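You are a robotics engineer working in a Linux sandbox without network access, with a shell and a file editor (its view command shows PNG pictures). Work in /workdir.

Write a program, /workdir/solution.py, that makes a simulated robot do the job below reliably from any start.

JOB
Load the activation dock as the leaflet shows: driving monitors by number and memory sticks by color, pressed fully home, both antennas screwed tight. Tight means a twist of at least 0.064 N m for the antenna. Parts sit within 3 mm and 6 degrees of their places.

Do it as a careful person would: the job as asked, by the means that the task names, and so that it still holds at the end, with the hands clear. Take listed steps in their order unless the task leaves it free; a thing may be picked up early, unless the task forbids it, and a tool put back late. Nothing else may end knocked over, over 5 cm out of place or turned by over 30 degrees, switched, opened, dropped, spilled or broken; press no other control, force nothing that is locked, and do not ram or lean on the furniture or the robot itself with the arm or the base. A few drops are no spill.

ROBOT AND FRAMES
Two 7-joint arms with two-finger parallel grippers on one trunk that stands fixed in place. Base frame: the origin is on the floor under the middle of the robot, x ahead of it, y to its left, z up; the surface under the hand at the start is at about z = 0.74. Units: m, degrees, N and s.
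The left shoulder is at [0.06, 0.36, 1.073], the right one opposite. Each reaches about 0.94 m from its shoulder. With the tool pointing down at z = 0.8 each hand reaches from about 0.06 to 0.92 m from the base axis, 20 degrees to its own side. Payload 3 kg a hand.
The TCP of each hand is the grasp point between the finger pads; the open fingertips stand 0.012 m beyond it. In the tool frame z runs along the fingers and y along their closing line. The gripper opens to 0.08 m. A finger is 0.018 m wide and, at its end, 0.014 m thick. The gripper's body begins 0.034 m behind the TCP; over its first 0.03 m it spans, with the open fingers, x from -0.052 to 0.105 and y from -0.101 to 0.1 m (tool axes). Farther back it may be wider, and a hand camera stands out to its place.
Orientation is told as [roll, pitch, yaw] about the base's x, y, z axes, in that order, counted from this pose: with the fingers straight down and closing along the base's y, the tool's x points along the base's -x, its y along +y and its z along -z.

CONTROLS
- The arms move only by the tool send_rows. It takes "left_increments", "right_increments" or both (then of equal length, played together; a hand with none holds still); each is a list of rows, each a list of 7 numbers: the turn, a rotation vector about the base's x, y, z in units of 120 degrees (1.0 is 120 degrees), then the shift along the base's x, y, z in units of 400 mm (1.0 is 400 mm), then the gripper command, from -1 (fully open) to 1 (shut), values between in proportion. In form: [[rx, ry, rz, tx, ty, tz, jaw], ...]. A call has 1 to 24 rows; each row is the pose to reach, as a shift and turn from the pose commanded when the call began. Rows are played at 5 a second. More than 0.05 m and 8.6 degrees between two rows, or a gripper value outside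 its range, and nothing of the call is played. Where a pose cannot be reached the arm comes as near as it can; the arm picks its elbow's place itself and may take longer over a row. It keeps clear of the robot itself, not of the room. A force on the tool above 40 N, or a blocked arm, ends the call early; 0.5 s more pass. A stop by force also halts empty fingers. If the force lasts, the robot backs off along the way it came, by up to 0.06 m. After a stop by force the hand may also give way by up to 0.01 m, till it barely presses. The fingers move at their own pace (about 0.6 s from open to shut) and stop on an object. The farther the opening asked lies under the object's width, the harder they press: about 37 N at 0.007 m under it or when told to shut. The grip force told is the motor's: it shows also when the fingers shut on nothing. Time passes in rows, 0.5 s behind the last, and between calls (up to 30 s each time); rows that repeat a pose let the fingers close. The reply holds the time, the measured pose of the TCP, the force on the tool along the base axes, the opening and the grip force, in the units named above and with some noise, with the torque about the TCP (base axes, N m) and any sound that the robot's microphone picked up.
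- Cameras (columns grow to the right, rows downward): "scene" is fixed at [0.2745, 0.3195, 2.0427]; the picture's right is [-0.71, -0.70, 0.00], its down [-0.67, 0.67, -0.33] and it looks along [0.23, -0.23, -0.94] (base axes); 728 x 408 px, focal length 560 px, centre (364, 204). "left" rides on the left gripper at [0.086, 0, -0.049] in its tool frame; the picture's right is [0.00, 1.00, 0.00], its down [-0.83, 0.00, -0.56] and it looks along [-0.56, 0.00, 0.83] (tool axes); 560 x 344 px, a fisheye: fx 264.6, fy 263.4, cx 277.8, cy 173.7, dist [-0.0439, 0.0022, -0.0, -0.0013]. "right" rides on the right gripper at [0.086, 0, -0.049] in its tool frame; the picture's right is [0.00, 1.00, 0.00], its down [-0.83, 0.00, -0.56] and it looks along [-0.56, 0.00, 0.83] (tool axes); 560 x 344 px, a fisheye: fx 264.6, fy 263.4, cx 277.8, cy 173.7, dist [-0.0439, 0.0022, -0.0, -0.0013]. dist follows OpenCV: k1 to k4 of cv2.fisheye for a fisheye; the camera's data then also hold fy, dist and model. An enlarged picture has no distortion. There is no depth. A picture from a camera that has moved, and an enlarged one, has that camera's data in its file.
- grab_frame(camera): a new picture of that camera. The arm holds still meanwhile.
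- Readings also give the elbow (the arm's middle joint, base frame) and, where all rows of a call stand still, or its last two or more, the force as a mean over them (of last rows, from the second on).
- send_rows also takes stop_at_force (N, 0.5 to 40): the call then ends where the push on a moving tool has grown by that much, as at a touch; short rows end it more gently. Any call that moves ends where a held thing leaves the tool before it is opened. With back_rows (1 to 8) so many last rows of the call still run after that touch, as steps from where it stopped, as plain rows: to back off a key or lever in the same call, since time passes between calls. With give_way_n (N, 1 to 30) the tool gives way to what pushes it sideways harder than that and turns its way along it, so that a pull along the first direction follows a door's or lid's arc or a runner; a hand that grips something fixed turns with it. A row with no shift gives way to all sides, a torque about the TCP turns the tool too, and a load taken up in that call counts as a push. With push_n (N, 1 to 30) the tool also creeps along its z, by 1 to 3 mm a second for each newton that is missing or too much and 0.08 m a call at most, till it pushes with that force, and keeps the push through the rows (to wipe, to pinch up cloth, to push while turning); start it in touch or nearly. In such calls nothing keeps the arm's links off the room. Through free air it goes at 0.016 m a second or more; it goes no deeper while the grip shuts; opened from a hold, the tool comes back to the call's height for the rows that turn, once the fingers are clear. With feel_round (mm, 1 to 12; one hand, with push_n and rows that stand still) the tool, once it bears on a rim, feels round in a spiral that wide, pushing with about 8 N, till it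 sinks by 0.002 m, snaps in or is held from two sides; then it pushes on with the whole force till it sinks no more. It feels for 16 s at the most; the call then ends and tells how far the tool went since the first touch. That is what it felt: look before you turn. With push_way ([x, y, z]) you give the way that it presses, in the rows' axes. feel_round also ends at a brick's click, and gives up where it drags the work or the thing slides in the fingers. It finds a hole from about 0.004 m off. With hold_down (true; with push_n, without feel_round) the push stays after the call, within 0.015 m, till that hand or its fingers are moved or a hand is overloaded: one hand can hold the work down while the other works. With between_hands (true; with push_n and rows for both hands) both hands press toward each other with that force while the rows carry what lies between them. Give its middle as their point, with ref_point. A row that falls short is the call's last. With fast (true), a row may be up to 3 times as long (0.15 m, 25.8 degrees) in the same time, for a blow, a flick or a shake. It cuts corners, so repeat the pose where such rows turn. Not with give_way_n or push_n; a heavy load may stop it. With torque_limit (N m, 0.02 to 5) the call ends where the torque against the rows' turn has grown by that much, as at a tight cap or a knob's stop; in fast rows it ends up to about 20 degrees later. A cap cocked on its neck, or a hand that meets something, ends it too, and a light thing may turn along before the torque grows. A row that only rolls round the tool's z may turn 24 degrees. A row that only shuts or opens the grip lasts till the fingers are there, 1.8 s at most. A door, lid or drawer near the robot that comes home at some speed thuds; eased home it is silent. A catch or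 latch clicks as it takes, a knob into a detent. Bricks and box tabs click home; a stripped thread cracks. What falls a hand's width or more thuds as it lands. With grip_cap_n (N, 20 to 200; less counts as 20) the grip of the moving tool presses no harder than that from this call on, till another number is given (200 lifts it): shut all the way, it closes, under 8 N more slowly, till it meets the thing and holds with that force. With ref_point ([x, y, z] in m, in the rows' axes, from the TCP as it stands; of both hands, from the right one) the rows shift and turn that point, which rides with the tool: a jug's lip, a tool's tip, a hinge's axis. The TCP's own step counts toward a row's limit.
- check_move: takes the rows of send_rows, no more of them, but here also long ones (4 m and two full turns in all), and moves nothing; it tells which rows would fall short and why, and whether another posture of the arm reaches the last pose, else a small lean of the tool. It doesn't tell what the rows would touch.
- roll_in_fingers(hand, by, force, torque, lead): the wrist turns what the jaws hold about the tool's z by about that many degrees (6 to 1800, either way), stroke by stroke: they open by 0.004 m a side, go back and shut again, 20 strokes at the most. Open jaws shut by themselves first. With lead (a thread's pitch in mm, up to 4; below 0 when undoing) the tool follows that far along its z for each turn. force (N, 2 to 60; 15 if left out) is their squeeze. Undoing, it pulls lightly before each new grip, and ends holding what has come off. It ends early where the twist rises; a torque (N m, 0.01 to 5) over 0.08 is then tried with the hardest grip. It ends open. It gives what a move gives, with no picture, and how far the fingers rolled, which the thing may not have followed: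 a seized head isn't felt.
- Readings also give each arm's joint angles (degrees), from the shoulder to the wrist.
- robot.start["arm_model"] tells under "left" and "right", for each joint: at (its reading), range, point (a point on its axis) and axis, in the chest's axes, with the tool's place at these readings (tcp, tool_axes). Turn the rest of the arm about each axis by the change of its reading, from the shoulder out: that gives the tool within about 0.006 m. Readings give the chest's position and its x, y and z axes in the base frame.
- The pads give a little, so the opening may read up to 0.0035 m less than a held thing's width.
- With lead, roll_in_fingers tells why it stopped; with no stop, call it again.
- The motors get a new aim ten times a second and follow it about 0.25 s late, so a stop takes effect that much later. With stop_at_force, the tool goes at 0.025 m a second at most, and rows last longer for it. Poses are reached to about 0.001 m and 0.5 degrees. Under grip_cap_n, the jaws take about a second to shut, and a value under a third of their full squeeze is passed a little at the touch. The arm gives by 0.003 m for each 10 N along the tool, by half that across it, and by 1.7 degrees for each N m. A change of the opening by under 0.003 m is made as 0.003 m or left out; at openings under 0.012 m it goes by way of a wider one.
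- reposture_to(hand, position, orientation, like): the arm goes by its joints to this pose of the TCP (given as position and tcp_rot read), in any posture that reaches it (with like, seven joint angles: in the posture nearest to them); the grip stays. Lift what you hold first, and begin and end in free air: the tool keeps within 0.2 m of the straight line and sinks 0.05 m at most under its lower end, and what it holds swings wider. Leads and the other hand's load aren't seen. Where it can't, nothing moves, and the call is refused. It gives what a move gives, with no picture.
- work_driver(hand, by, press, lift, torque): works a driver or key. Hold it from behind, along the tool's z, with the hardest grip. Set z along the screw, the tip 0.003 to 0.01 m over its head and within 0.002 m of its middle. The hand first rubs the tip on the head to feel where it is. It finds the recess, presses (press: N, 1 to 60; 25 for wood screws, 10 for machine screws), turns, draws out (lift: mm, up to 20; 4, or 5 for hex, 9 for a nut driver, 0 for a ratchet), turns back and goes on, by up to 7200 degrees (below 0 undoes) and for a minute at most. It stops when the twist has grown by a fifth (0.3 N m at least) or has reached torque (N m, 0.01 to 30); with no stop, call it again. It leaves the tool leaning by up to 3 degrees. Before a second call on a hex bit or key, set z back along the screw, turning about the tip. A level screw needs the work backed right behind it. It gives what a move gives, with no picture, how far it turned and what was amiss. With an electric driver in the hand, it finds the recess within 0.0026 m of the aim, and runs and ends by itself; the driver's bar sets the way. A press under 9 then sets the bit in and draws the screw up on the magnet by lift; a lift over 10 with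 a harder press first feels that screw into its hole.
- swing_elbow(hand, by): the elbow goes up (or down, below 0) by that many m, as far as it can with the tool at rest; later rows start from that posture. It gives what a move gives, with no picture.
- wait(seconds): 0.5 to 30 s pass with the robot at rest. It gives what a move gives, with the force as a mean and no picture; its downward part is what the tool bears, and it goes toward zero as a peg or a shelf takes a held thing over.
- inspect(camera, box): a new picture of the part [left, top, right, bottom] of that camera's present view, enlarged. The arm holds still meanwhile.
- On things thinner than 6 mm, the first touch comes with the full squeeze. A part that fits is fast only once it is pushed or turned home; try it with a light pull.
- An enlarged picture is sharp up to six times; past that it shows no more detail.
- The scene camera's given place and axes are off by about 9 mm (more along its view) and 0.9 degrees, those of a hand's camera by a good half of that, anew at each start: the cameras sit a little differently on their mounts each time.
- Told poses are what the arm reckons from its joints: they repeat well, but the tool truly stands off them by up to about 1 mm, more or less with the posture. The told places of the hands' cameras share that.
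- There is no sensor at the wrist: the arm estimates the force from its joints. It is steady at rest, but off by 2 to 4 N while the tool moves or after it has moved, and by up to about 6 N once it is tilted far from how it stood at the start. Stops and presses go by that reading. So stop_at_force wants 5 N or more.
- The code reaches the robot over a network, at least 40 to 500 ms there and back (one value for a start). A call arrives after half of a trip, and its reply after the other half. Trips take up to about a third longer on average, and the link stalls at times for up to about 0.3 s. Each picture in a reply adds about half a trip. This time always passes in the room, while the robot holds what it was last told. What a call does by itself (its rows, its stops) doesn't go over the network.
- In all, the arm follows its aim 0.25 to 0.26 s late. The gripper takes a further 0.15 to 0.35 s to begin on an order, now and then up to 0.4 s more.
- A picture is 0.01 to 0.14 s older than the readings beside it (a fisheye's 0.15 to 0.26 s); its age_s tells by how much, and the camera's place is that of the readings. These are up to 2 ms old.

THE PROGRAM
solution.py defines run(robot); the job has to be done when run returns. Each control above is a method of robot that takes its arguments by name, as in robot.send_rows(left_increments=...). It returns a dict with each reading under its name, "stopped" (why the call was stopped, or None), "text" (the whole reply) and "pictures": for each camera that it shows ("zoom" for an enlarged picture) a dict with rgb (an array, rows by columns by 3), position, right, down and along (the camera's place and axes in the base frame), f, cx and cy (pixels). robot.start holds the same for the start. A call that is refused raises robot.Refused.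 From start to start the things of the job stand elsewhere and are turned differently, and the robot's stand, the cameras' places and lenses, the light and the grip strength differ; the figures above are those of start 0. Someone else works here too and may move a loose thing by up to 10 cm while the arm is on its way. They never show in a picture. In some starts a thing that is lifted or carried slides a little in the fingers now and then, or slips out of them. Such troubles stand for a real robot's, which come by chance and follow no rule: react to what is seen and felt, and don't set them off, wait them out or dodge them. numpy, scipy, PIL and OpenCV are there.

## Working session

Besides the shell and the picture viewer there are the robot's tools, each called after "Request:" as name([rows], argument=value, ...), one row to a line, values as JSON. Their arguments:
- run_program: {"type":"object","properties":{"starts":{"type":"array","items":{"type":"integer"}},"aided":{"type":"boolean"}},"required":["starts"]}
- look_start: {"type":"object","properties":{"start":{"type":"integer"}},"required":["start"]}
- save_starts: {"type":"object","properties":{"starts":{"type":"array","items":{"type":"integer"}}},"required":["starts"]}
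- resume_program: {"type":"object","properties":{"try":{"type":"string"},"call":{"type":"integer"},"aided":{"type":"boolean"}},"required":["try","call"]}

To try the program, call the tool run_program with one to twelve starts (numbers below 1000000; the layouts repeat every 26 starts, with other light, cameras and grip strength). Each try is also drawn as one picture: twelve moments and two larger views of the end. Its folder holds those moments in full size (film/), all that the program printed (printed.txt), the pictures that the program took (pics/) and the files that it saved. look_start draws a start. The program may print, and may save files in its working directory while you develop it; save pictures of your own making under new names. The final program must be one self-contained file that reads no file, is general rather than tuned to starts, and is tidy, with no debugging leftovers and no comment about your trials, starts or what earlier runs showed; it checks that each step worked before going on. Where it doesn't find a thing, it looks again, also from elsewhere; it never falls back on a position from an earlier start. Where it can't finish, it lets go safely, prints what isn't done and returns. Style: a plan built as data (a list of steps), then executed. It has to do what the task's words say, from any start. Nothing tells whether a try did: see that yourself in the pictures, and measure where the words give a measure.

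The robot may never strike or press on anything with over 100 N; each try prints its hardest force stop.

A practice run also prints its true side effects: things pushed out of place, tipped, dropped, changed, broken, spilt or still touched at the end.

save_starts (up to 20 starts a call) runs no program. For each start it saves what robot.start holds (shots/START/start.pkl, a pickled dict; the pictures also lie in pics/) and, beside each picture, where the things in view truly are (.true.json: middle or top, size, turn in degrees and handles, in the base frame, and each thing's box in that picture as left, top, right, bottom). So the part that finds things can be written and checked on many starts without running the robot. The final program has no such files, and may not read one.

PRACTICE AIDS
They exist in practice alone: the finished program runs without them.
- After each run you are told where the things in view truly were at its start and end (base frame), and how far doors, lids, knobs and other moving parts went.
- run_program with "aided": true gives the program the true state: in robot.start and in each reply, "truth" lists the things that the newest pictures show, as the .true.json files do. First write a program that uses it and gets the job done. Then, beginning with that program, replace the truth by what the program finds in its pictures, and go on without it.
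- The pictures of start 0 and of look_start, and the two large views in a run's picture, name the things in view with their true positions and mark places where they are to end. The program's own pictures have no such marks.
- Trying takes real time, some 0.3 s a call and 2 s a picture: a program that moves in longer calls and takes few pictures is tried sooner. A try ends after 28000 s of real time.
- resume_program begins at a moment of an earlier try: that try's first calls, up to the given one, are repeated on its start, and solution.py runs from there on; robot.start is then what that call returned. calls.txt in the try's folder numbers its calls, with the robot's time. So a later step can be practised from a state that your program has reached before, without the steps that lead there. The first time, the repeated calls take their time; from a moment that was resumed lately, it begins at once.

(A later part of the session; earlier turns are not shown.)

```bash
cd /workdir && ls -la . src && wc -l src/*.py && cat src/a_geom.py
```

```text
.:
total 2168
drwxr-xr-x  8 agent agent    4096 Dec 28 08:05 .
drwxr-xr-x 22 root  root     4096 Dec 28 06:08 ..
-rw-r--r--  1 agent agent    1907 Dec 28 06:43 ba.py
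-rw-r--r--  1 agent agent    2042 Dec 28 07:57 body.py
-rw-r--r--  1 agent agent    1818 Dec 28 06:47 cols.py
-rw-r--r--  1 agent agent    1725 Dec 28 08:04 data.py
-rw-r--r--  1 agent agent     745 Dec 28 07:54 dev.py
-rw-r--r--  1 agent agent    1357 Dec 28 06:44 docks.json
-rw-r--r--  1 agent agent    2050 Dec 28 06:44 docks.py
-rw-r--r--  1 agent agent    1173 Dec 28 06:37 dv.py
-rw-r--r--  1 agent agent    3452 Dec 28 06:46 fitdims.py
-rw-r--r--  1 agent agent    2561 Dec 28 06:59 harness.py
-rw-r--r--  1 agent agent    1812 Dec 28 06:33 lib0.py
-rwxr-xr-x  1 agent agent     133 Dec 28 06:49 mk.sh
-rw-r--r--  1 agent agent     755 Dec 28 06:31 mont.py
drwxr-xr-x  2 agent agent    4096 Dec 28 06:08 pics
drwxr-xr-x 30 agent agent    4096 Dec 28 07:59 runs
-rw-r--r--  1 agent agent     479 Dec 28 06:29 sheet.py
drwxr-xr-x 28 agent agent    4096 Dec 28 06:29 shots
-rw-r--r--  1 agent agent   34862 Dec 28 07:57 solution.py
drwxr-xr-x  2 agent agent    4096 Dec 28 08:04 src
drwxr-xr-x  3 agent agent    4096 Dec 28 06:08 start0
-rw-r--r--  1 agent agent 2054669 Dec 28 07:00 state_5.pkl
-rw-r--r--  1 agent agent    1257 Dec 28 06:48 t1.py
-rw-r--r--  1 agent agent     566 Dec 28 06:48 t2.py
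-rw-r--r--  1 agent agent    2859 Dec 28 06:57 t3.py
-rw-r--r--  1 agent agent     757 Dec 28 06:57 t4.py
-rw-r--r--  1 agent agent    1048 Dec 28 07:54 t5.py
-rw-r--r--  1 agent agent     364 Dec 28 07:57 t6.py
-rw-r--r--  1 agent agent     541 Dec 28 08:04 t7.py
-rw-r--r--  1 agent agent    1603 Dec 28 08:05 t8.py
-rw-r--r--  1 agent agent     832 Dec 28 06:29 tr.py
drwxr-xr-x  2 agent agent    4096 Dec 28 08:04 v

src:
total 52
drwxr-xr-x 2 agent agent  4096 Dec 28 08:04 .
drwxr-xr-x 8 agent agent  4096 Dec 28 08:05 ..
-rw-r--r-- 1 agent agent  6476 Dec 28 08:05 a_geom.py
-rw-r--r-- 1 agent agent  3392 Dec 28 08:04 b_model.py
-rw-r--r-- 1 agent agent 14684 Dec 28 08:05 c_vision.py
-rw-r--r-- 1 agent agent  7518 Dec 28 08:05 c_vision2.py
-rw-r--r-- 1 agent agent  8154 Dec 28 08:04 d_arm.py
  172 src/a_geom.py
   81 src/b_model.py
  306 src/c_vision.py
  152 src/c_vision2.py
  181 src/d_arm.py
  892 total
"""Load the activation dock: six driving monitors, two memory sticks, two antennas.

The hand cameras are calibrated on the dock. Every part is found by fitting its shape to
close-up pictures, and every grasp is chosen for reach and for clearance from all known things.
Lengths are in metres, angles in degrees, poses are 4 x 4 matrices in the base frame.
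"""
import itertools
from dataclasses import dataclass, field

import cv2
import numpy as np
from scipy.spatial import ConvexHull
from scipy.spatial.transform import Rotation


class Trouble(Exception):
    """A step did not work out; it may be tried again."""


# ---------------------------------------------------------------- geometry

MM = 0.001
X, Y, Z = np.eye(3)


def unit(v):
    return v / np.maximum(np.linalg.norm(v, axis=-1, keepdims=True), 1e-12)


def turn(axis, degrees):
    return Rotation.from_rotvec(unit(np.asarray(axis, float)) * np.radians(degrees)).as_matrix()


def pose(position=(0, 0, 0), rotation=np.eye(3)):
    result = np.eye(4)
    result[:3, :3], result[:3, 3] = rotation, position
    return result


def inverse(frame):
    return pose(-frame[:3, :3].T @ frame[:3, 3], frame[:3, :3].T)


def apply(frame, points):
    return np.asarray(points, float) @ frame[:3, :3].T + frame[:3, 3]


def shifted(frame, shift):
    return pose(frame[:3, 3] + shift, frame[:3, :3])


def turned(frame, axis, degrees, about=None):
    """The frame turned about a base-frame axis through its origin, or through `about`."""
    about = frame[:3, 3] if about is None else about
    rotation = turn(axis, degrees)
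    return pose(about + rotation @ (frame[:3, 3] - about), rotation @ frame[:3, :3])


def nudged(frame, step):
    """The frame after a small shift (step[:3]) and turn (step[3:], radians) about its origin."""
    return pose(frame[:3, 3] + step[:3], Rotation.from_rotvec(step[3:]).as_matrix() @ frame[:3, :3])


def difference(frame, reference):
    """The step that nudges `reference` onto `frame`."""
    rotation = Rotation.from_matrix(frame[:3, :3] @ reference[:3, :3].T)
    return np.r_[frame[:3, 3] - reference[:3, 3], rotation.as_rotvec()]


def gap(frame, reference):
    """Distance and angle between two poses."""
    step = difference(frame, reference)
    return np.linalg.norm(step[:3]), np.degrees(np.linalg.norm(step[3:]))


def angle_between(a, b):
    return np.degrees(np.arccos(np.clip(unit(a) @ unit(b), -1, 1)))


def heading(v):
    return np.degrees(np.arctan2(v[1], v[0]))


def wrapped(degrees):
    return (degrees + 180) % 360 - 180


def dot(a, b):
    return (a * b).sum(axis=-1, keepdims=True)


def facing(direction):
    """A rotation whose z lies along the direction."""
    along = unit(direction)
    across = unit(np.cross(along, np.eye(3)[np.argmin(np.abs(along))]))
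    return np.array([across, np.cross(along, across), along]).T


def cube(centre, half):
    return centre + half * np.array(list(itertools.product((-1, 1), repeat=3)))


def flat_pose(x, y, z, yaw):
    return pose((x, y, z), turn(Z, yaw))


def raised(frame, height):
    """The frame lifted to at least this height."""
    return shifted(frame, max(0, height - frame[2, 3]) * Z)


class Piece:
    """A convex solid: the hull of some corners (given in mm), rounded off by a radius."""

    def __init__(self, corners, radius=0.0, colour=None):
        self.corners = np.array(corners, float) * MM
        self.radius = radius * MM
        self.colour = colour
        self.planes = np.unique(ConvexHull(self.corners).equations.round(7), axis=0)
        self.planes[:, 3] -= self.radius
        self.middle = self.corners.mean(axis=0)
        self.extremes = self.corners + self.radius * np.sign(self.corners - self.middle)
        self.size = np.linalg.norm(self.extremes - self.middle, axis=1).max()

    def distance(self, points):
        """How far each point lies outside (a lower bound; below 0 inside)."""
        return (points @ self.planes[:, :3].T + self.planes[:, 3]).max(axis=-1)

    def surface(self, spacing):
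        """Points spread over the surface."""
        low, high = self.extremes.min(axis=0), self.extremes.max(axis=0)
        axes = [np.linspace(a, b, int(np.ceil((b - a) / spacing)) + 1) for a, b in zip(low, high)]
        points = np.stack(np.meshgrid(*axes), axis=-1).reshape(-1, 3)
        heights = points @ self.planes[:, :3].T + self.planes[:, 3]
        distance = heights.max(axis=1, keepdims=True)
        points = points - distance * self.planes[heights.argmax(axis=1), :3]
        return points[np.abs(distance[:, 0]) < 0.5 * spacing]

    def crossing(self, eye, points, margin=0.0):
        """Where the rays from the eye to the points enter, in ray lengths; inf where they miss."""
        height = self.planes[:, :3] @ eye + self.planes[:, 3] - margin
        slope = (points - eye) @ self.planes[:, :3].T
        at = -height / np.where(np.abs(slope) < 1e-12, 1e-12, slope)
        enter = np.where(slope < 0, at, -np.inf).max(axis=1)
        leave = np.where(slope >= 0, at, np.inf).min(axis=1)
        return np.where((enter < leave) & (leave > 0), enter, np.inf)

    def outline(self, eye, spacing):
        """Points along the silhouette seen from the eye, with their outward normals."""
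        local = (self.corners - eye) @ facing(self.middle - eye)
        flat = (1000 * local[:, :2] / local[:, 2:]).astype(np.float32)
        ring = self.corners[cv2.convexHull(flat, returnPoints=False)[:, 0]]
        points, normals = [np.empty((0, 3))], [np.empty((0, 3))]
        for a, b in zip(ring, np.roll(ring, -1, axis=0)):
            normal = np.cross(a - eye, b - eye)
            count = int(round(np.linalg.norm(normal) / np.linalg.norm(a - eye) / spacing))
            normal = unit(normal) * np.sign(normal @ (a - self.middle))
            share = (np.arange(count)[:, None] + 0.5) / max(count, 1)
            points.append(a + share * (b - a) + self.radius * normal)
            normals.append(np.tile(normal, (count, 1)))
        return np.vstack(points), np.vstack(normals)


def block(xs, ys, zs, radius=0.0, colour=None):
    spans = [(low + radius, high - radius) for low, high in (xs, ys, zs)]
    return Piece(list(itertools.product(*spans)), radius, colour)


def lathe(levels, colour=None, sides=16):
    """A solid of revolution about z from (z, radius) pairs."""
    angles = np.arange(sides) * 2 * np.pi / sides
    return Piece([(r * np.cos(a), r * np.sin(a), z) for z, r in levels for a in angles], 0, colour)
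```

```bash
cd /workdir && cat src/b_model.py src/c_vision.py
```

```text
# ---------------------------------------------------------------- the things

TABLE = 0.74
DOCK_HEIGHT = 0.034
HOLDER_HEIGHT = 0.020
PLUG_DEPTH = 0.012

# Hue (degrees) and least saturation of each colour, after balancing on the dock's white.
COLOURS = {"red": (0, 0.42), "orange": (22, 0.60), "yellow": (47, 0.42), "green": (131, 0.22),
           "blue": (220, 0.28), "purple": (268, 0.24), "pink": (334, 0.36), "wood": (30, 0.29),
           "gold": (43, 0.50)}


def obd_plug():
    corners = [(side * (half - inset), y - np.sign(y) * inset, z) for side in (-1, 1)
               for half, y in ((19, -8), (15, 8)) for z, inset in ((-8, 0), (-18.7, 0), (-20, 0.9))]
    return Piece(corners, 0, "black")


def monitor_shape(colour):
    """x along its length, y towards the narrow side of the plug, z up."""
    return [block((-23, 23), (-12, 12), (-2, 20), 3, colour),
            block((-23, 23), (-12, 12), (-8, -2), 0.7, "black"), obd_plug()]


def stick_shape(colour):
    return [block((-9.5, 9.5), (-4.5, 4.5), (-13, 25), 2, colour),
            block((-6, 6), (-2.25, 2.25), (-25, -13))]


def antenna_shape():
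    return [lathe([(-21, 6.4), (9, 6.5), (29.6, 4.7), (31, 3.4)], "black"),
            lathe([(-31, 6.1), (-21, 6.1)], "gold")]


HOLDER_SHAPE = [block((-53, 53), (-90, 90), (-10, 10), 0, "wood")]

# The dock's origin is on its top face, amid the sockets; x runs right and y back.
SOCKETS = {1: (-70, 33), 2: (0, 33), 3: (70, 33), 4: (-70, -33), 5: (0, -33), 6: (70, -33)}
PORTS = {"purple": (-128, -33), "pink": (128, -33)}
STUDS = {"left": (-128, 44), "right": (128, 44)}
DOCK_SHAPE = [block((-150, 150), (-72, 68), (-34, 0))]
DOCK_SHAPE += [block((x - 12, x + 12), ys, (-34, -30))
               for x in (-112, 112) for ys in ((-96, -72), (68, 92))]
DOCK_SHAPE += [block((x - 5, x + 5), (y - 5, y + 5), (0, 12)) for x, y in STUDS.values()]


def rectangle(x, y, half_x, half_y):
    return [(x - half_x, y - half_y), (x + half_x, y - half_y),
            (x + half_x, y + half_y), (x - half_x, y + half_y)]


def dock_marks():
    """The dock's printed frames and its openings: (corners anticlockwise in mm, colour)."""
    marks = []
    for x, y in SOCKETS.values():
        marks.append((rectangle(x, y, 26.1, 15.1), "white"))
        marks.append(([(x - 20.2, y - 9), (x + 20.2, y - 9), (x + 15.7, y + 9), (x - 15.7, y + 9)],
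                      "black"))
    for colour, (x, y) in PORTS.items():
        marks.append((rectangle(x, y, 13, 9), colour))
    return marks


DOCK_MARKS = dock_marks()

# The leaflet's origin is the middle of its foot; it leans back along y.
LEAFLET_SHAPE = [Piece([(x, y, z) for x in (-210, 210) for y, z in ((0, 0), (193, 265), (193, 0))])]

# The gripper in the tool frame. A finger's y counts outwards from its pad.
FINGER = [block((-10.3, 10.3), (0, 14.5), (-3, 12.4)),
          Piece([(x, y, z) for x in (-11, 11)
                 for y, z in ((0, -3), (14.5, -3), (26.5, -25), (26.5, -34), (0, -34))])]
PALM = [Piece([(x, y, z) for y in (-101, 101) for half, z in ((21, -34), (31, -60), (31, -100))
               for x in (-half, half)]),
        block((-53, -20), (-20, 20), (-84, -44))]
HAND = PALM + [Piece([(x, y, z) for y in (-28, 28)
                      for x, z in ((20, -60), (78, -43), (99, -49), (112, -69), (100, -105), (20, -105))]),
               lathe([(-270, 62), (-130, 58), (-100, 46)], sides=8)]


# ---------------------------------------------------------------- pictures

# The told place of a hand camera in the tool frame (x right, y down, z along the view).
CAMERA = pose((0.086, 0, -0.0493), turn(Y, -34.23) @ turn(Z, 90))


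def ramp(value, low, high):
    return np.clip((value - low) / (high - low), 0, 1)


def likeness(rgb, colour):
    """From 0 to 1, how well white-balanced pixels match a named colour."""
    shape = rgb.shape[:-1]
    hsv = cv2.cvtColor(np.ascontiguousarray(rgb, np.float32).reshape(-1, 1, 3), cv2.COLOR_RGB2HSV)
    hue, saturation, value = (hsv[:, 0, channel].reshape(shape) for channel in range(3))
    if colour == "black":
        return ramp(value, 0.62, 0.22)
    if colour == "white":
        return ramp(rgb.min(axis=-1), 0.40, 1.0) * ramp(saturation, 0.30, 0.10)
    wanted, least = COLOURS[colour]
    slack = 11 if wanted < 60 else 16
    match = ramp(np.abs(wrapped(hue - wanted)), slack + 5, slack - 5) * ramp(value, 0.10, 0.22)
    match *= ramp(saturation, least - 0.12, least + 0.12)
    return match * ramp(saturation, 0.68, 0.56) if colour == "wood" else match


class View:
    """A white-balanced picture and the camera that took it."""

    def __init__(self, picture, white=180.0, mount=np.eye(4)):
        self.lens = picture
        axes = np.array([picture["right"], picture["down"], picture["along"]], float).T
        self.told = pose(picture["position"], Rotation.from_matrix(axes).as_matrix())
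        self.tool = self.told @ inverse(CAMERA)
        self.raw = cv2.GaussianBlur(picture["rgb"].astype(np.float32), (0, 0), 0.8)
        self.adjust(white, mount)

    def adjust(self, white, mount):
        self.image = self.raw / np.float32(white)
        self.camera = self.told @ mount
        self.eye = self.camera[:3, 3]

    def pixels(self, points):
        return project(self.lens, apply(inverse(self.camera), points))

    def shows(self, points, border=2):
        height, width = self.image.shape[:2]
        pixels = self.pixels(points)
        inside = ((pixels >= border) & (pixels < (width - border, height - border))).all(axis=-1)
        if self.lens.get("model") == "fisheye":
            inside &= np.linalg.norm(pixels - (width / 2, height / 2), axis=-1) < 0.48 * width
        return inside

    def colours(self, points):
        """The colours seen towards an (m, n, 3) array of points."""
        pixels = self.pixels(points).astype(np.float32)
        return cv2.remap(self.image, pixels, None, cv2.INTER_LINEAR, borderMode=cv2.BORDER_REPLICATE)

    def pixel_size(self, point):
        return np.linalg.norm(point - self.eye) / self.lens["f"]


def project(lens, local):
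    """Pixels of points given in the camera's own frame."""
    if lens.get("model") == "fisheye":
        radius = np.maximum(np.hypot(local[..., 0], local[..., 1]), 1e-9)
        theta = np.arctan2(radius, local[..., 2])
        bent = theta * (1 + sum(k * np.minimum(theta, 1.3) ** (2 * i + 2)
                                for i, k in enumerate(lens["dist"])))
        flat = local[..., :2] * (bent / radius)[..., None]
    else:
        flat = local[..., :2] / np.maximum(local[..., 2:], 1e-3)
    return flat * (lens["f"], lens.get("fy", lens["f"])) + (lens["cx"], lens["cy"])


def plane_grid(frame, half_x, half_y, spacing):
    """Points of the frame's xy plane, laid out like a picture with x to the right and y up."""
    xs = np.arange(-round(half_x / spacing), round(half_x / spacing) + 1) * spacing
    ys = np.arange(round(half_y / spacing), -round(half_y / spacing) - 1, -1) * spacing
    return apply(frame, np.stack(np.broadcast_arrays(xs[None, :], ys[:, None], 0.0), axis=-1))


def hidden(eye, points, bodies, margin=0.0):
    """Which points lie behind one of the bodies, each a (pose, pieces) pair."""
    mask = np.zeros(len(points), bool)
    rays = unit(points - eye)
    for frame, pieces in bodies:
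        back = inverse(frame)
        for piece in pieces:
            towards = apply(frame, piece.middle) - eye
            near = rays @ towards > np.sqrt(max(0, towards @ towards - (piece.size + 2 * margin) ** 2))
            if near.any():
                mask[near] |= piece.crossing(apply(back, eye), apply(back, points[near]), margin) < 1
    return mask


# ---------------------------------------------------------------- fitting shapes to edges

def silhouette(pieces, spacing=1.2 * MM):
    """An edge model: for an eye in the thing's frame, it yields (points, normals, colour)."""
    def edges(eye):
        for piece in pieces:
            if piece.colour is None:
                continue
            points, normals = piece.outline(eye, spacing)
            keep = np.ones(len(points), bool)
            for other in pieces:
                if other is not piece:
                    at = other.crossing(eye, points + 0.4 * MM * normals)
                    keep &= np.isinf(at) if other.colour == piece.colour else at > 1
            yield points[keep], normals[keep], piece.colour
    return edges


def printed(marks, spacing=2.5 * MM, corner=2 * MM):
    """An edge model of flat polygons in the thing's xy plane."""
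    samples = {}
    for corners, colour in marks:
        corners = np.c_[np.array(corners, float) * MM, np.zeros(len(corners))]
        for a, b in zip(corners, np.roll(corners, -1, axis=0)):
            length, way = np.linalg.norm(b - a), unit(b - a)
            along = np.linspace(corner, length - corner, max(2, int(length / spacing)))
            samples.setdefault(colour, []).extend((a + s * way, way) for s in along)
    samples = {colour: np.array(pairs) for colour, pairs in samples.items()}

    def edges(eye):
        for colour, pairs in samples.items():
            points, ways = pairs[:, 0], pairs[:, 1]
            yield points, unit(np.cross(ways, eye - points)), colour
    return edges


DOCK_EDGES = printed(DOCK_MARKS)


def pad_edges(eye):
    """An edge model of the dark pads of the open fingers, in the tool frame."""
    points, normals = [], []
    for side in (-1, 1):
        for a, b, outward in (((10.55, 42, 8.06), (10.55, 47, 8.06), Z),
                              ((10.55, 48.14, 8.06), (10.75, 48.08, -7.25), Y),
                              ((10.75, 46.73, -7.25), (-5.6, 46.73, -7.25), Y),
                              ((-5.6, 42, -7.25), (-5.6, 45.7, -7.25), -Z)):
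            a, b, outward = (np.array(v) * (MM, side * MM, MM) for v in (a, b, outward))
            normal = unit(np.cross(a - eye, b - eye))
            points.extend(np.linspace(a, b, 14)[1:-1])
            normals.extend([normal * np.sign(normal @ outward)] * 12)
    yield np.array(points), np.array(normals), "black"


def measure_edges(view, model, frame, reach, bodies=()):
    """Looks across the model's edges for where each colour ends.

    Returns the points and normals, how far out the edge was seen, and how clearly.
    """
    found = [np.empty((0, 8))]
    for points, normals, colour in model(apply(inverse(frame), view.eye)):
        points, normals = apply(frame, points), normals @ frame[:3, :3].T
        keep = view.shows(points + reach * normals) & view.shows(points - reach * normals)
        keep &= ~hidden(view.eye, points, bodies, min(reach, 1.5 * MM))
        points, normals = points[keep], normals[keep]
        if not len(points):
            continue
        step = max(0.7 * view.pixel_size(points.mean(axis=0)), reach / 20)
        count = int(np.ceil(reach / step)) + 4
        offsets = np.arange(-count, count + 1) * step
        strip = points[:, None] + offsets[None, :, None] * normals[:, None]
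        aside = 1.5 * step * unit(np.cross(normals, points - view.eye))[:, None]
        profile = sum(view.colours(strip + k * aside) for k in (-1, 0, 1)) / 3
        drop = cv2.filter2D(likeness(profile, colour).astype(np.float32), -1,
                            np.float32([[1, 2.2, 2, 0, -2, -2.2, -1]]) / 5.2)
        peak = 4 + (drop * (1 - 0.4 * (offsets / offsets[-1]) ** 2))[:, 4:-4].argmax(axis=1)
        index = np.arange(len(peak))
        window = profile[index[:, None], peak[:, None] + np.arange(-4, 5)]
        contrast = unit(window[:, 0] - window[:, -1])
        slope = np.maximum(-(np.diff(window, axis=1) * contrast[:, None]).sum(axis=2), 1e-6) ** 2
        fine = slope @ np.arange(-3.5, 4) / slope.sum(axis=1)
        found.append(np.c_[points, normals, offsets[peak] + fine * step,
                           ramp(drop[index, peak], 0.03, 0.18)])
    found = np.vstack(found)
    return found[:, :3], found[:, 3:6], found[:, 6], found[:, 7]


def robust_step(jacobian, offsets, weights, scale, stiffness, pull):
    """Least squares that shrugs off stray edges, with springs that pull the step towards `pull`."""
    step = np.zeros(jacobian.shape[1])
    for softness in (4, 2, 1, 1, 1):
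        trust = weights / (1 + ((jacobian @ step - offsets) / (softness * scale)) ** 2) ** 2
        normal = jacobian.T @ (jacobian * trust[:, None]) + stiffness
        step = np.linalg.solve(normal, jacobian.T @ (trust * offsets) + stiffness @ pull)
    return step


def springs(firmness, axes=np.eye(3)):
    """Stiffness against three shifts and three turns along the given axes.

    A firmness of 1 holds as one edge point would (for turns, one that is 20 mm out).
    """
    rotation = np.kron(np.eye(2), axes)
    return rotation @ np.diag(np.array(firmness) * np.repeat([1, 0.02 ** 2], 3)) @ rotation.T


FREE, FIXED = 0.02, 1e5
ON_A_LEVEL = springs([FREE, FREE, FIXED, FIXED, FIXED, FREE])
ANY_WAY = springs([FREE] * 6)


def fit(views, model, start, stiffness, reaches=(4, 2.5, 1.2, 0.7), bodies=lambda view: ()):
    """Fits a pose to the edges in the views; returns it and the share of edges that agree."""
    frame, agreement = start, 0.0
    for reach in np.array(reaches) * MM:
        measured = [measure_edges(view, model, frame, reach, bodies(view)) for view in views]
        points, normals, offsets, weights = (np.concatenate(part) for part in zip(*measured))
        if len(points) < 10:
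            return start, 0.0
        jacobian = np.c_[normals, np.cross(points - frame[:3, 3], normals)]
        step = robust_step(jacobian, offsets, weights, 0.3 * reach, stiffness,
                           difference(start, frame))
        frame = nudged(frame, step)
        agreement = np.mean(weights * (np.abs(jacobian @ step - offsets) < 0.5 * reach))
    return frame, agreement


# ---------------------------------------------------------------- the dock

def match_pattern(image, grid, pattern, half_sizes, yaws):
    """Slides and turns a pattern (1 mm a pixel, origin in the middle) over a picture of a plane.

    Returns the best correlation and the pattern's pose there.
    """
    spacing = np.linalg.norm(grid[0, 1] - grid[0, 0])
    image = np.float32(image + 0.02 * (np.indices(image.shape).sum(axis=0) % 2))
    pattern = cv2.GaussianBlur(pattern, (0, 0), 0.8 * spacing / MM)
    best = (-1, None)
    for yaw in yaws:
        local = plane_grid(flat_pose(0, 0, 0, -yaw), *half_sizes, spacing)[..., :2] / MM
        template = cv2.remap(pattern, np.float32(local * (1, -1) + len(pattern) // 2), None,
                             cv2.INTER_LINEAR, borderMode=cv2.BORDER_REPLICATE)
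        _, score, _, (column, row) = cv2.minMaxLoc(
            cv2.matchTemplate(image, template, cv2.TM_CCOEFF_NORMED))
        if score > best[0]:
            middle = grid[row + template.shape[0] // 2, column + template.shape[1] // 2]
            best = score, flat_pose(*middle, yaw + heading(grid[0, 1] - grid[0, 0]))
    return best


def drawn(polygons, background, size=441):
    """A pattern from (corners in mm, value) pairs."""
    pattern = np.full((size, size), background, np.float32)
    for corners, value in polygons:
        cv2.fillConvexPoly(pattern, np.int32(np.round(np.array(corners) * (1, -1) + size // 2)), value)
    return pattern


def spot_dock(views):
    """The dock's rough pose by its pattern of sockets, and the view that shows it best."""
    grid = plane_grid(flat_pose(0.7, 0, TABLE + DOCK_HEIGHT, -90), 0.5, 0.35, 3 * MM)
    pattern = drawn([(corners, float(colour == "white")) for corners, colour in DOCK_MARKS[:12]], 0.5)
    matches = [(*match_pattern(view.colours(grid).mean(axis=2), grid, pattern, (0.111, 0.066),
                               range(-40, 41, 2)), view) for view in views]
    score, dock, view = max(matches, key=lambda match: match[0])
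    if score < 0.6:
        raise Trouble("the dock is not in view")
    return dock, view


def dock_white(view, dock):
    """The raw colour of the white socket frames."""
    spots = [[(x + dx, y + dy, 0) for dx in (-18, -6, 6, 18) for dy in (-12, 12)]
             for x, y in SOCKETS.values()]
    pixels = view.pixels(apply(dock, np.array(spots) * MM)).astype(np.float32)
    return np.median(cv2.remap(view.raw, pixels, None, cv2.INTER_LINEAR).reshape(-1, 3), axis=0)


def calibrate(dock_views, pad_view, dock, white, bodies):
    """Finds the camera's true mount and the dock's pose together; also the share that agrees."""
    views = [pad_view, *dock_views]
    for view in views:
        view.adjust(white, np.eye(4))
    pads, _ = fit([pad_view], pad_edges, pad_view.tool, springs([FREE] * 3 + [30] * 3),
                  (12, 8, 5, 3, 1.5))
    mount = inverse(pad_view.told) @ pad_view.tool @ inverse(pads) @ pad_view.told
    stiffness = np.zeros((12, 12))
    stiffness[:6, :6] = springs([FREE, FREE, 100, 1e4, 1e4, FREE])
    stiffness[6:, 6:] = ANY_WAY
    for reach in np.array([8, 6, 4, 2.5, 1.5, 1.2]) * MM:
        rows = []
        for view in views:
            view.adjust(white, mount)
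            on_dock = view is not pad_view
            points, normals, offsets, weights = (
                measure_edges(view, DOCK_EDGES, dock, reach, bodies(view)) if on_dock
                else measure_edges(view, pad_edges, view.tool, reach / 2))
            axes = view.camera[:3, :3]
            rows.append(np.c_[on_dock * np.c_[normals, np.cross(points - dock[:3, 3], normals)],
                              -normals @ axes, -np.cross(points - view.eye, normals) @ axes,
                              offsets, weights * (1 if on_dock else 10)])
        rows = np.vstack(rows)
        level = flat_pose(*dock[:2, 3], TABLE + DOCK_HEIGHT, heading(dock[:3, 0]))
        step = robust_step(rows[:, :12], rows[:, 12], rows[:, 13], 0.35 * reach, stiffness,
                           np.r_[difference(level, dock), np.zeros(6)])
        dock, mount = nudged(dock, step[:6]), mount @ nudged(np.eye(4), step[6:])
    agree = np.abs(rows[:, :12] @ step - rows[:, 12]) < 0.6 * MM
    return dock, mount, np.average(agree, weights=rows[:, 13] + 0.1)
```

```bash
cd /workdir && cat src/c_vision2.py src/d_arm.py
```

```text
# ---------------------------------------------------------------- finding things

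def own_hand(view):
    """The parts of the gripper that stand in a hand camera's view."""
    fingers = [view.tool @ pose(rotation=turn(Z, yaw)) @ pose(view.opening / 2 * Y) for yaw in (0, 180)]
    return [(view.tool, PALM)] + [(frame, FINGER) for frame in fingers]


def blend(views, points, colours, bodies=()):
    """For each colour, how well the (m, n, 3) points match it, averaged over the views."""
    total, count = dict.fromkeys(colours, 0.0), 0.5
    for view in views:
        seen = view.shows(points)
        seen[seen] = ~hidden(view.eye, points[seen], [*own_hand(view), *bodies], 1 * MM)
        rgb = view.colours(points)
        count = count + seen
        for colour in colours:
            total[colour] = total[colour] + seen * likeness(rgb, colour)
    return {colour: np.float32(total[colour] / count) for colour in colours}


def spot_leaflet(views, dock):
    """The leaflet's pose, by the bright band along its foot."""
    grid = plane_grid(dock @ pose((0, 0.21, -DOCK_HEIGHT)), 0.45, 0.13, 3 * MM)
    image = blend(views, grid, ["white"], [(dock, DOCK_SHAPE[:1])])["white"]
    score, leaflet = match_pattern(image, grid, drawn([(rectangle(0, 50, 210, 50), 1.0)], 0, 521),
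                                   (0.235, 0.018), range(-24, 25))
    return leaflet if score > 0.5 else None


def spot_holder(views, dock, sign):
    """The pose of the wooden holder to the left (sign 1) or right of the dock."""
    grid = plane_grid(dock @ pose((-0.24 * sign, 0, HOLDER_HEIGHT - DOCK_HEIGHT)), 0.27, 0.33, 4 * MM)
    solid = [(dock, DOCK_SHAPE[:1])]
    image = blend(views, grid, ["wood"], solid)["wood"]
    score, holder = match_pattern(image, grid, drawn([(rectangle(0, 0, 53, 90), 1.0)], 0),
                                  (0.07, 0.107), range(-90, 90, 3))
    if score < 0.5:
        return None
    return fit(views, silhouette(HOLDER_SHAPE, 4 * MM), shifted(holder, -HOLDER_HEIGHT / 2 * Z),
               ON_A_LEVEL, (8, 5, 3), lambda view: own_hand(view) + solid)[0]


def inside(points, bodies, margin=0.0):
    """Which points lie in one of the bodies, or within the margin of it."""
    mask = np.zeros(points.shape[:-1], bool)
    for frame, pieces in bodies:
        local = apply(inverse(frame), points)
        for piece in pieces:
            mask |= piece.distance(local) < margin
    return mask


def colour_map(views, dock, colours, bodies):
    """Points on several levels over the table, and how much of each colour is seen there."""
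    grid = np.array([plane_grid(dock @ pose((0, 0, level * MM - DOCK_HEIGHT)), 0.45, 0.27, 5 * MM)
                     for level in (6, 16, 28, 40, 52)])
    shares = blend(views, grid.reshape(-1, *grid.shape[2:]), colours, bodies)
    return grid, {colour: share.reshape(grid.shape[:3]) for colour, share in shares.items()}


def peaks(grid, share, count):
    """The likeliest places for a part, best first."""
    share = np.array([cv2.GaussianBlur(level, (0, 0), 0.7) for level in share])
    for _ in range(count):
        best = np.unravel_index(share.argmax(), share.shape)
        if share[best] < 0.2:
            return
        yield grid[best]
        share[np.linalg.norm((grid - grid[best])[..., :2], axis=-1) < 0.033] = 0


def centre_of(views, rough, colour, bodies):
    """The middle of the coloured lump next to a rough place."""
    steps = np.arange(-10, 11) * 3 * MM
    points = rough + np.stack(np.meshgrid(steps, steps, steps), axis=-1).reshape(21, -1, 3)
    share = blend(views, points, [colour], bodies)[colour]
    share *= (points[..., 2] > TABLE) & ~inside(points, bodies)
    weights = np.maximum(share - 0.7 * share.max(), 0) + 1e-9
    return np.average(points.reshape(-1, 3), axis=0, weights=weights.ravel())


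class Patch:
    """The piece of a view round a point, for scoring filled silhouettes."""

    HALF, SPACING = 30, 1.6 * MM

    def __init__(self, view, centre, colours, bodies):
        self.camera = pose(view.eye, facing(centre - view.eye))
        self.focal = np.linalg.norm(centre - view.eye) / self.SPACING
        half = self.HALF * self.SPACING
        grid = plane_grid(pose(centre, self.camera[:3, :3]), half, half, self.SPACING)[::-1]
        nearer = (grid + 0.012 * unit(view.eye - grid)).reshape(-1, 3)
        blocked = hidden(view.eye, nearer, own_hand(view) + bodies).reshape(grid.shape[:2])
        self.seen = view.shows(grid) & ~blocked
        rgb = view.colours(grid)
        self.gains = {colour: self.seen * (likeness(rgb, colour) - 0.4) for colour in colours}

    def scores(self, frames, pieces):
        """For each pose, how far the silhouette's pixels bear it out."""
        local = inverse(self.camera) @ frames
        corners = [np.einsum("nij,kj->nki", local[:, :3, :3], piece.extremes) + local[:, None, :3, 3]
                   for piece in pieces]
        pixels = [np.int32(16 * (c[..., :2] / c[..., 2:] * self.focal + self.HALF)) for c in corners]
        eye_heights = -(local[:, :3, 2] * local[:, :3, 3]).sum(axis=1)
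        gains = np.array([0 * self.seen] + [self.gains.get(p.colour, 0 * self.seen) for p in pieces])
        spans = np.array([(p.extremes[:, 2].min(), p.extremes[:, 2].max()) for p in pieces])
        result = np.zeros(len(frames))
        for number, height in enumerate(eye_heights):
            labels = np.zeros(self.seen.shape, np.uint8)
            for index in np.argsort(-np.abs(spans - height).sum(axis=1)):
                cv2.fillConvexPoly(labels, cv2.convexHull(pixels[index][number]), int(index) + 1, shift=4)
            result[number] = np.take_along_axis(gains, labels[None], 0).sum()
        return result


def attitudes(round_part):
    """Rotations that cover every way a part may lie; its half turn is left open."""
    for lean in (0, 30, 60, 90, 120, 150, 180):
        for azimuth in range(0, 360 if 0 < lean < 180 else 180, 20):
            for spin in range(0, 180 if 0 < lean < 180 and not round_part else 1, 30):
                yield turn(Z, azimuth) @ turn(X, lean) @ turn(Z, spin)


def search(views, rough, shape, round_part, bodies):
    """The pose of a part near a rough place, with the share of its edges that agree."""
    centre = centre_of(views, rough, shape[0].colour, bodies)
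    colours = {piece.colour for piece in shape} - {None}
    patches = [Patch(view, centre, colours, bodies) for view in views]
    patches = sorted(patches, key=lambda patch: patch.focal / (0.01 + patch.seen[15:-15, 15:-15].mean()) ** 3)[:5]

    def scores(frames):
        return sum(patch.scores(np.array(frames), shape) for patch in patches)

    frames = [pose(centre - rotation @ shape[0].middle, rotation) for rotation in attitudes(round_part)]
    seeds = []
    for index in np.argsort(-scores(frames)):
        if len(seeds) < 5 and all(angle_between(frames[index][:3, 2], s[:3, 2]) > 45 for s in seeds):
            seeds.append(frames[index])
    found = []
    for frame in seeds:
        for size in (4, 4, 2):
            steps = np.vstack([np.zeros(6), *(s * np.diag([MM] * 3 + [0.05] * 3) for s in (size, -size))])
            for _ in range(2):
                tries = [nudged(frame, step) for step in steps]
                frame = tries[scores(tries).argmax()]
        frame, agreement = fit(views, silhouette(shape), frame, ANY_WAY, (4, 3, 2, 1.5),
                               lambda view: own_hand(view) + bodies)
        found.append((scores([frame])[0], agreement, frame))
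    return found


# ---------------------------------------------------------------- the arms

DOWN = np.diag([-1.0, 1.0, -1.0])
OPEN = 0.080
ROW_SHIFT, ROW_TURN, ROW_ROLL, MOST_ROWS = 0.046, 8.2, 22.0, 24
UPPER_ARM, FOREARM, FOREARM_KINK, WRIST_OFFSET, HAND_LENGTH = 0.327, 0.393, 12.1, 0.088, 0.207


def tool_pose(position, yaw=0.0, pitch=0.0, roll=0.0):
    """A tool pose; a pitch above 0 raises the camera's side."""
    rotation = Rotation.from_euler("xyz", (roll, pitch, yaw), degrees=True).as_matrix()
    return pose(position, rotation @ DOWN)


def tool_angles(tool):
    """Yaw, pitch and roll."""
    return Rotation.from_matrix(tool[:3, :3] @ DOWN).as_euler("xyz", degrees=True)[::-1]


def tilt(tools):
    """How far the fingers point from straight down."""
    return np.degrees(np.arccos(np.clip(-tools[..., 2, 2], -1, 1)))


class Arm:
    """One arm with its gripper and camera."""

    def __init__(self, robot, side, readings):
        self.robot, self.side, self.readings = robot, side, readings
        self.sign = 1 if side == "left" else -1
        self.shoulder = np.array([0.06, 0.36 * self.sign, 1.073])
        self.lens = robot.start["pictures"][side]
        self.white, self.mount, self.dock = 180.0, np.eye(4), None
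        self.opening = OPEN
        self.offsets = [View(self.lens).tool[:3, 3] - self.reading("position")]

    def call(self, control, **arguments):
        reply = getattr(self.robot, control)(**arguments)
        self.readings.update(reply)
        return reply

    def reading(self, name):
        return np.array(self.readings[f"{self.side}_{name}"], float)

    @property
    def tool(self):
        """The tool's pose, told so that it agrees with the camera's."""
        position = self.reading("position") + np.mean(self.offsets[-12:], axis=0)
        return tool_pose(position, *self.reading("tcp_rot")[::-1])

    @property
    def width(self):
        return float(self.reading("width"))

    # -- reach

    def posture(self, tools):
        """For poses reached with the elbow up: the wrist's place and its three joint angles.

        The last angle is counted from the middle of its range.
        """
        way = tools[..., :3, 2]
        flange = tools[..., :3, 3] - HAND_LENGTH * way - self.shoulder
        offset = unit(flange * (1, 1, 0))
        for _ in range(4):
            span = flange - WRIST_OFFSET * offset
            length = np.linalg.norm(span, axis=-1, keepdims=True)
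            lean = np.arccos(np.clip((length ** 2 + FOREARM ** 2 - UPPER_ARM ** 2)
                                     / (2 * length * FOREARM), -1, 1)) + np.radians(FOREARM_KINK)
            hinge = unit(np.cross(Z, span))
            forearm = np.cos(lean) * unit(span) + np.sin(lean) * np.cross(hinge, unit(span))
            wrist_hinge = unit(np.cross(forearm, way))
            branch = np.where(dot(wrist_hinge, hinge) < -0.7, -1, 1)
            wrist_hinge = wrist_hinge * branch
            offset = np.cross(way, wrist_hinge)
        roll, bend = np.degrees(np.arccos(np.clip(
            [dot(wrist_hinge, hinge)[..., 0], dot(forearm, way)[..., 0]], -1, 1)))
        twist = np.degrees(np.arctan2(dot(-offset, tools[..., :3, 1]), dot(-offset, tools[..., :3, 0])))
        return span, roll, bend * branch[..., 0], wrapped(twist[..., 0] + 45 * self.sign)

    def strain(self, tools):
        """0 for a comfortable pose, 1 and more for one that is out of reach."""
        span, roll, bend, twist = self.posture(tools)
        stretch = np.linalg.norm(span, axis=-1)
        return np.maximum(0, np.max([(stretch - 0.66) / 0.052, (0.30 - stretch) / 0.05, (roll - 100) / 50,
                                     (25 - bend) / 40, (np.abs(twist) - 125) / 30], axis=0))

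    def within_reach(self, tool):
        """The pose, drawn towards the shoulder as far as need be."""
        inward = unit((self.shoulder - tool[:3, 3]) * (1, 1, 0))
        while np.linalg.norm(self.posture(tool)[0]) > 0.69:
            tool = shifted(tool, 0.01 * inward)
        return tool

    def reaches(self, stops):
        """Asks the robot whether it can go through the poses."""
        waypoints = [self.line(start, end) for start, end in zip((self.tool, *stops), stops)]
        step = 1 + sum(map(len, waypoints)) // (MOST_ROWS - len(stops))
        rows = self.rows([point for leg in waypoints for point in leg[::-step][::-1]])
        try:
            return "short" not in self.call("check_move", **{f"{self.side}_increments": rows})["text"]
        except self.robot.Refused:
            return False

    # -- moving

    def rows(self, waypoints):
        jaw = float(np.clip(1 - 2 * self.opening / OPEN, -1, 1))
        steps = (difference(point, self.tool) for point in waypoints)
        return [[*map(float, np.degrees(step[3:]) / 120), *map(float, step[:3] / 0.4), jaw]
                for step in steps]

    def follow(self, waypoints, **options):
        """Plays waypoints; returns why the robot stopped early, if it did."""
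        for first in range(0, len(waypoints), MOST_ROWS):
            rows = self.rows(waypoints[first:first + MOST_ROWS])
            stopped = self.call("send_rows", **{f"{self.side}_increments": rows}, **options)["stopped"]
            if stopped:
                return stopped
        return None

    def line(self, start, end, pace=1.0):
        """Waypoints along a straight line; the hand turns the way round that its wrist allows."""
        first, last = tool_angles(start), tool_angles(end)
        swing = self.posture(end)[3] - self.posture(start)[3]
        last[0] = first[0] + swing + wrapped(last[0] - first[0] - swing)
        shift = end[:3, 3] - start[:3, 3]
        count = int(np.ceil(max(np.linalg.norm(shift) / (ROW_SHIFT * pace),
                                np.linalg.norm(last - first) / ROW_TURN, 1e-6)))
        return [tool_pose(start[:3, 3] + share * shift, *(first + share * (last - first)))
                for share in np.arange(1, count + 1) / count]

    def move(self, *stops, pace=1.0):
        """Goes through the poses in straight lines and comes to rest."""
        waypoints = []
        for start, end in zip((self.tool, *stops), stops):
            waypoints += self.line(start, end, pace)
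        stopped = self.follow(waypoints + [stops[-1]] * 2)
        if not stopped and gap(self.tool, stops[-1])[0] > 3 * MM:
            stopped = self.follow(self.line(self.tool, stops[-1], pace) + [stops[-1]] * 2)
        distance, angle = gap(self.tool, stops[-1])
        if stopped or distance > 8 * MM or angle > 3:
            raise Trouble(f"the {self.side} arm fell short by {distance / MM:.0f} mm and "
                          f"{angle:.0f} degrees ({stopped or 'out of reach'})")

    def settle(self, target):
        """Takes out what is left of the way to a pose."""
        for _ in range(3):
            distance, angle = gap(self.tool, target)
            if distance < 0.4 * MM and angle < 0.4:
                return
            self.follow(self.line(self.tool, target))

    def set_opening(self, opening, **options):
        self.opening = opening
        self.follow([self.tool], **options)

    # -- looking

    def snap(self):
        """The camera's whole view."""
        return self.view_of(self.call("grab_frame", camera=self.side)["pictures"][self.side])

    def zoom(self, points):
        """An enlarged view that takes in the points."""
        camera = self.tool @ CAMERA @ self.mount
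        pixels = project(self.lens, apply(inverse(camera), points))
        size = np.array(self.lens["rgb"].shape[1::-1])
        half = np.maximum(np.ptp(pixels, axis=0) / 2, 40)
        middle = np.clip((pixels.min(axis=0) + pixels.max(axis=0)) / 2, 40, size - 40)
        box = np.r_[np.maximum(middle - half, 0), np.minimum(middle + half, size)]
        reply = self.call("inspect", camera=self.side, box=[int(round(edge)) for edge in box])
        return self.view_of(reply["pictures"]["zoom"])

    def view_of(self, picture):
        view = View(picture, self.white, self.mount)
        view.opening = self.width
        self.offsets.append(view.tool[:3, 3] - self.reading("position"))
        return view
```

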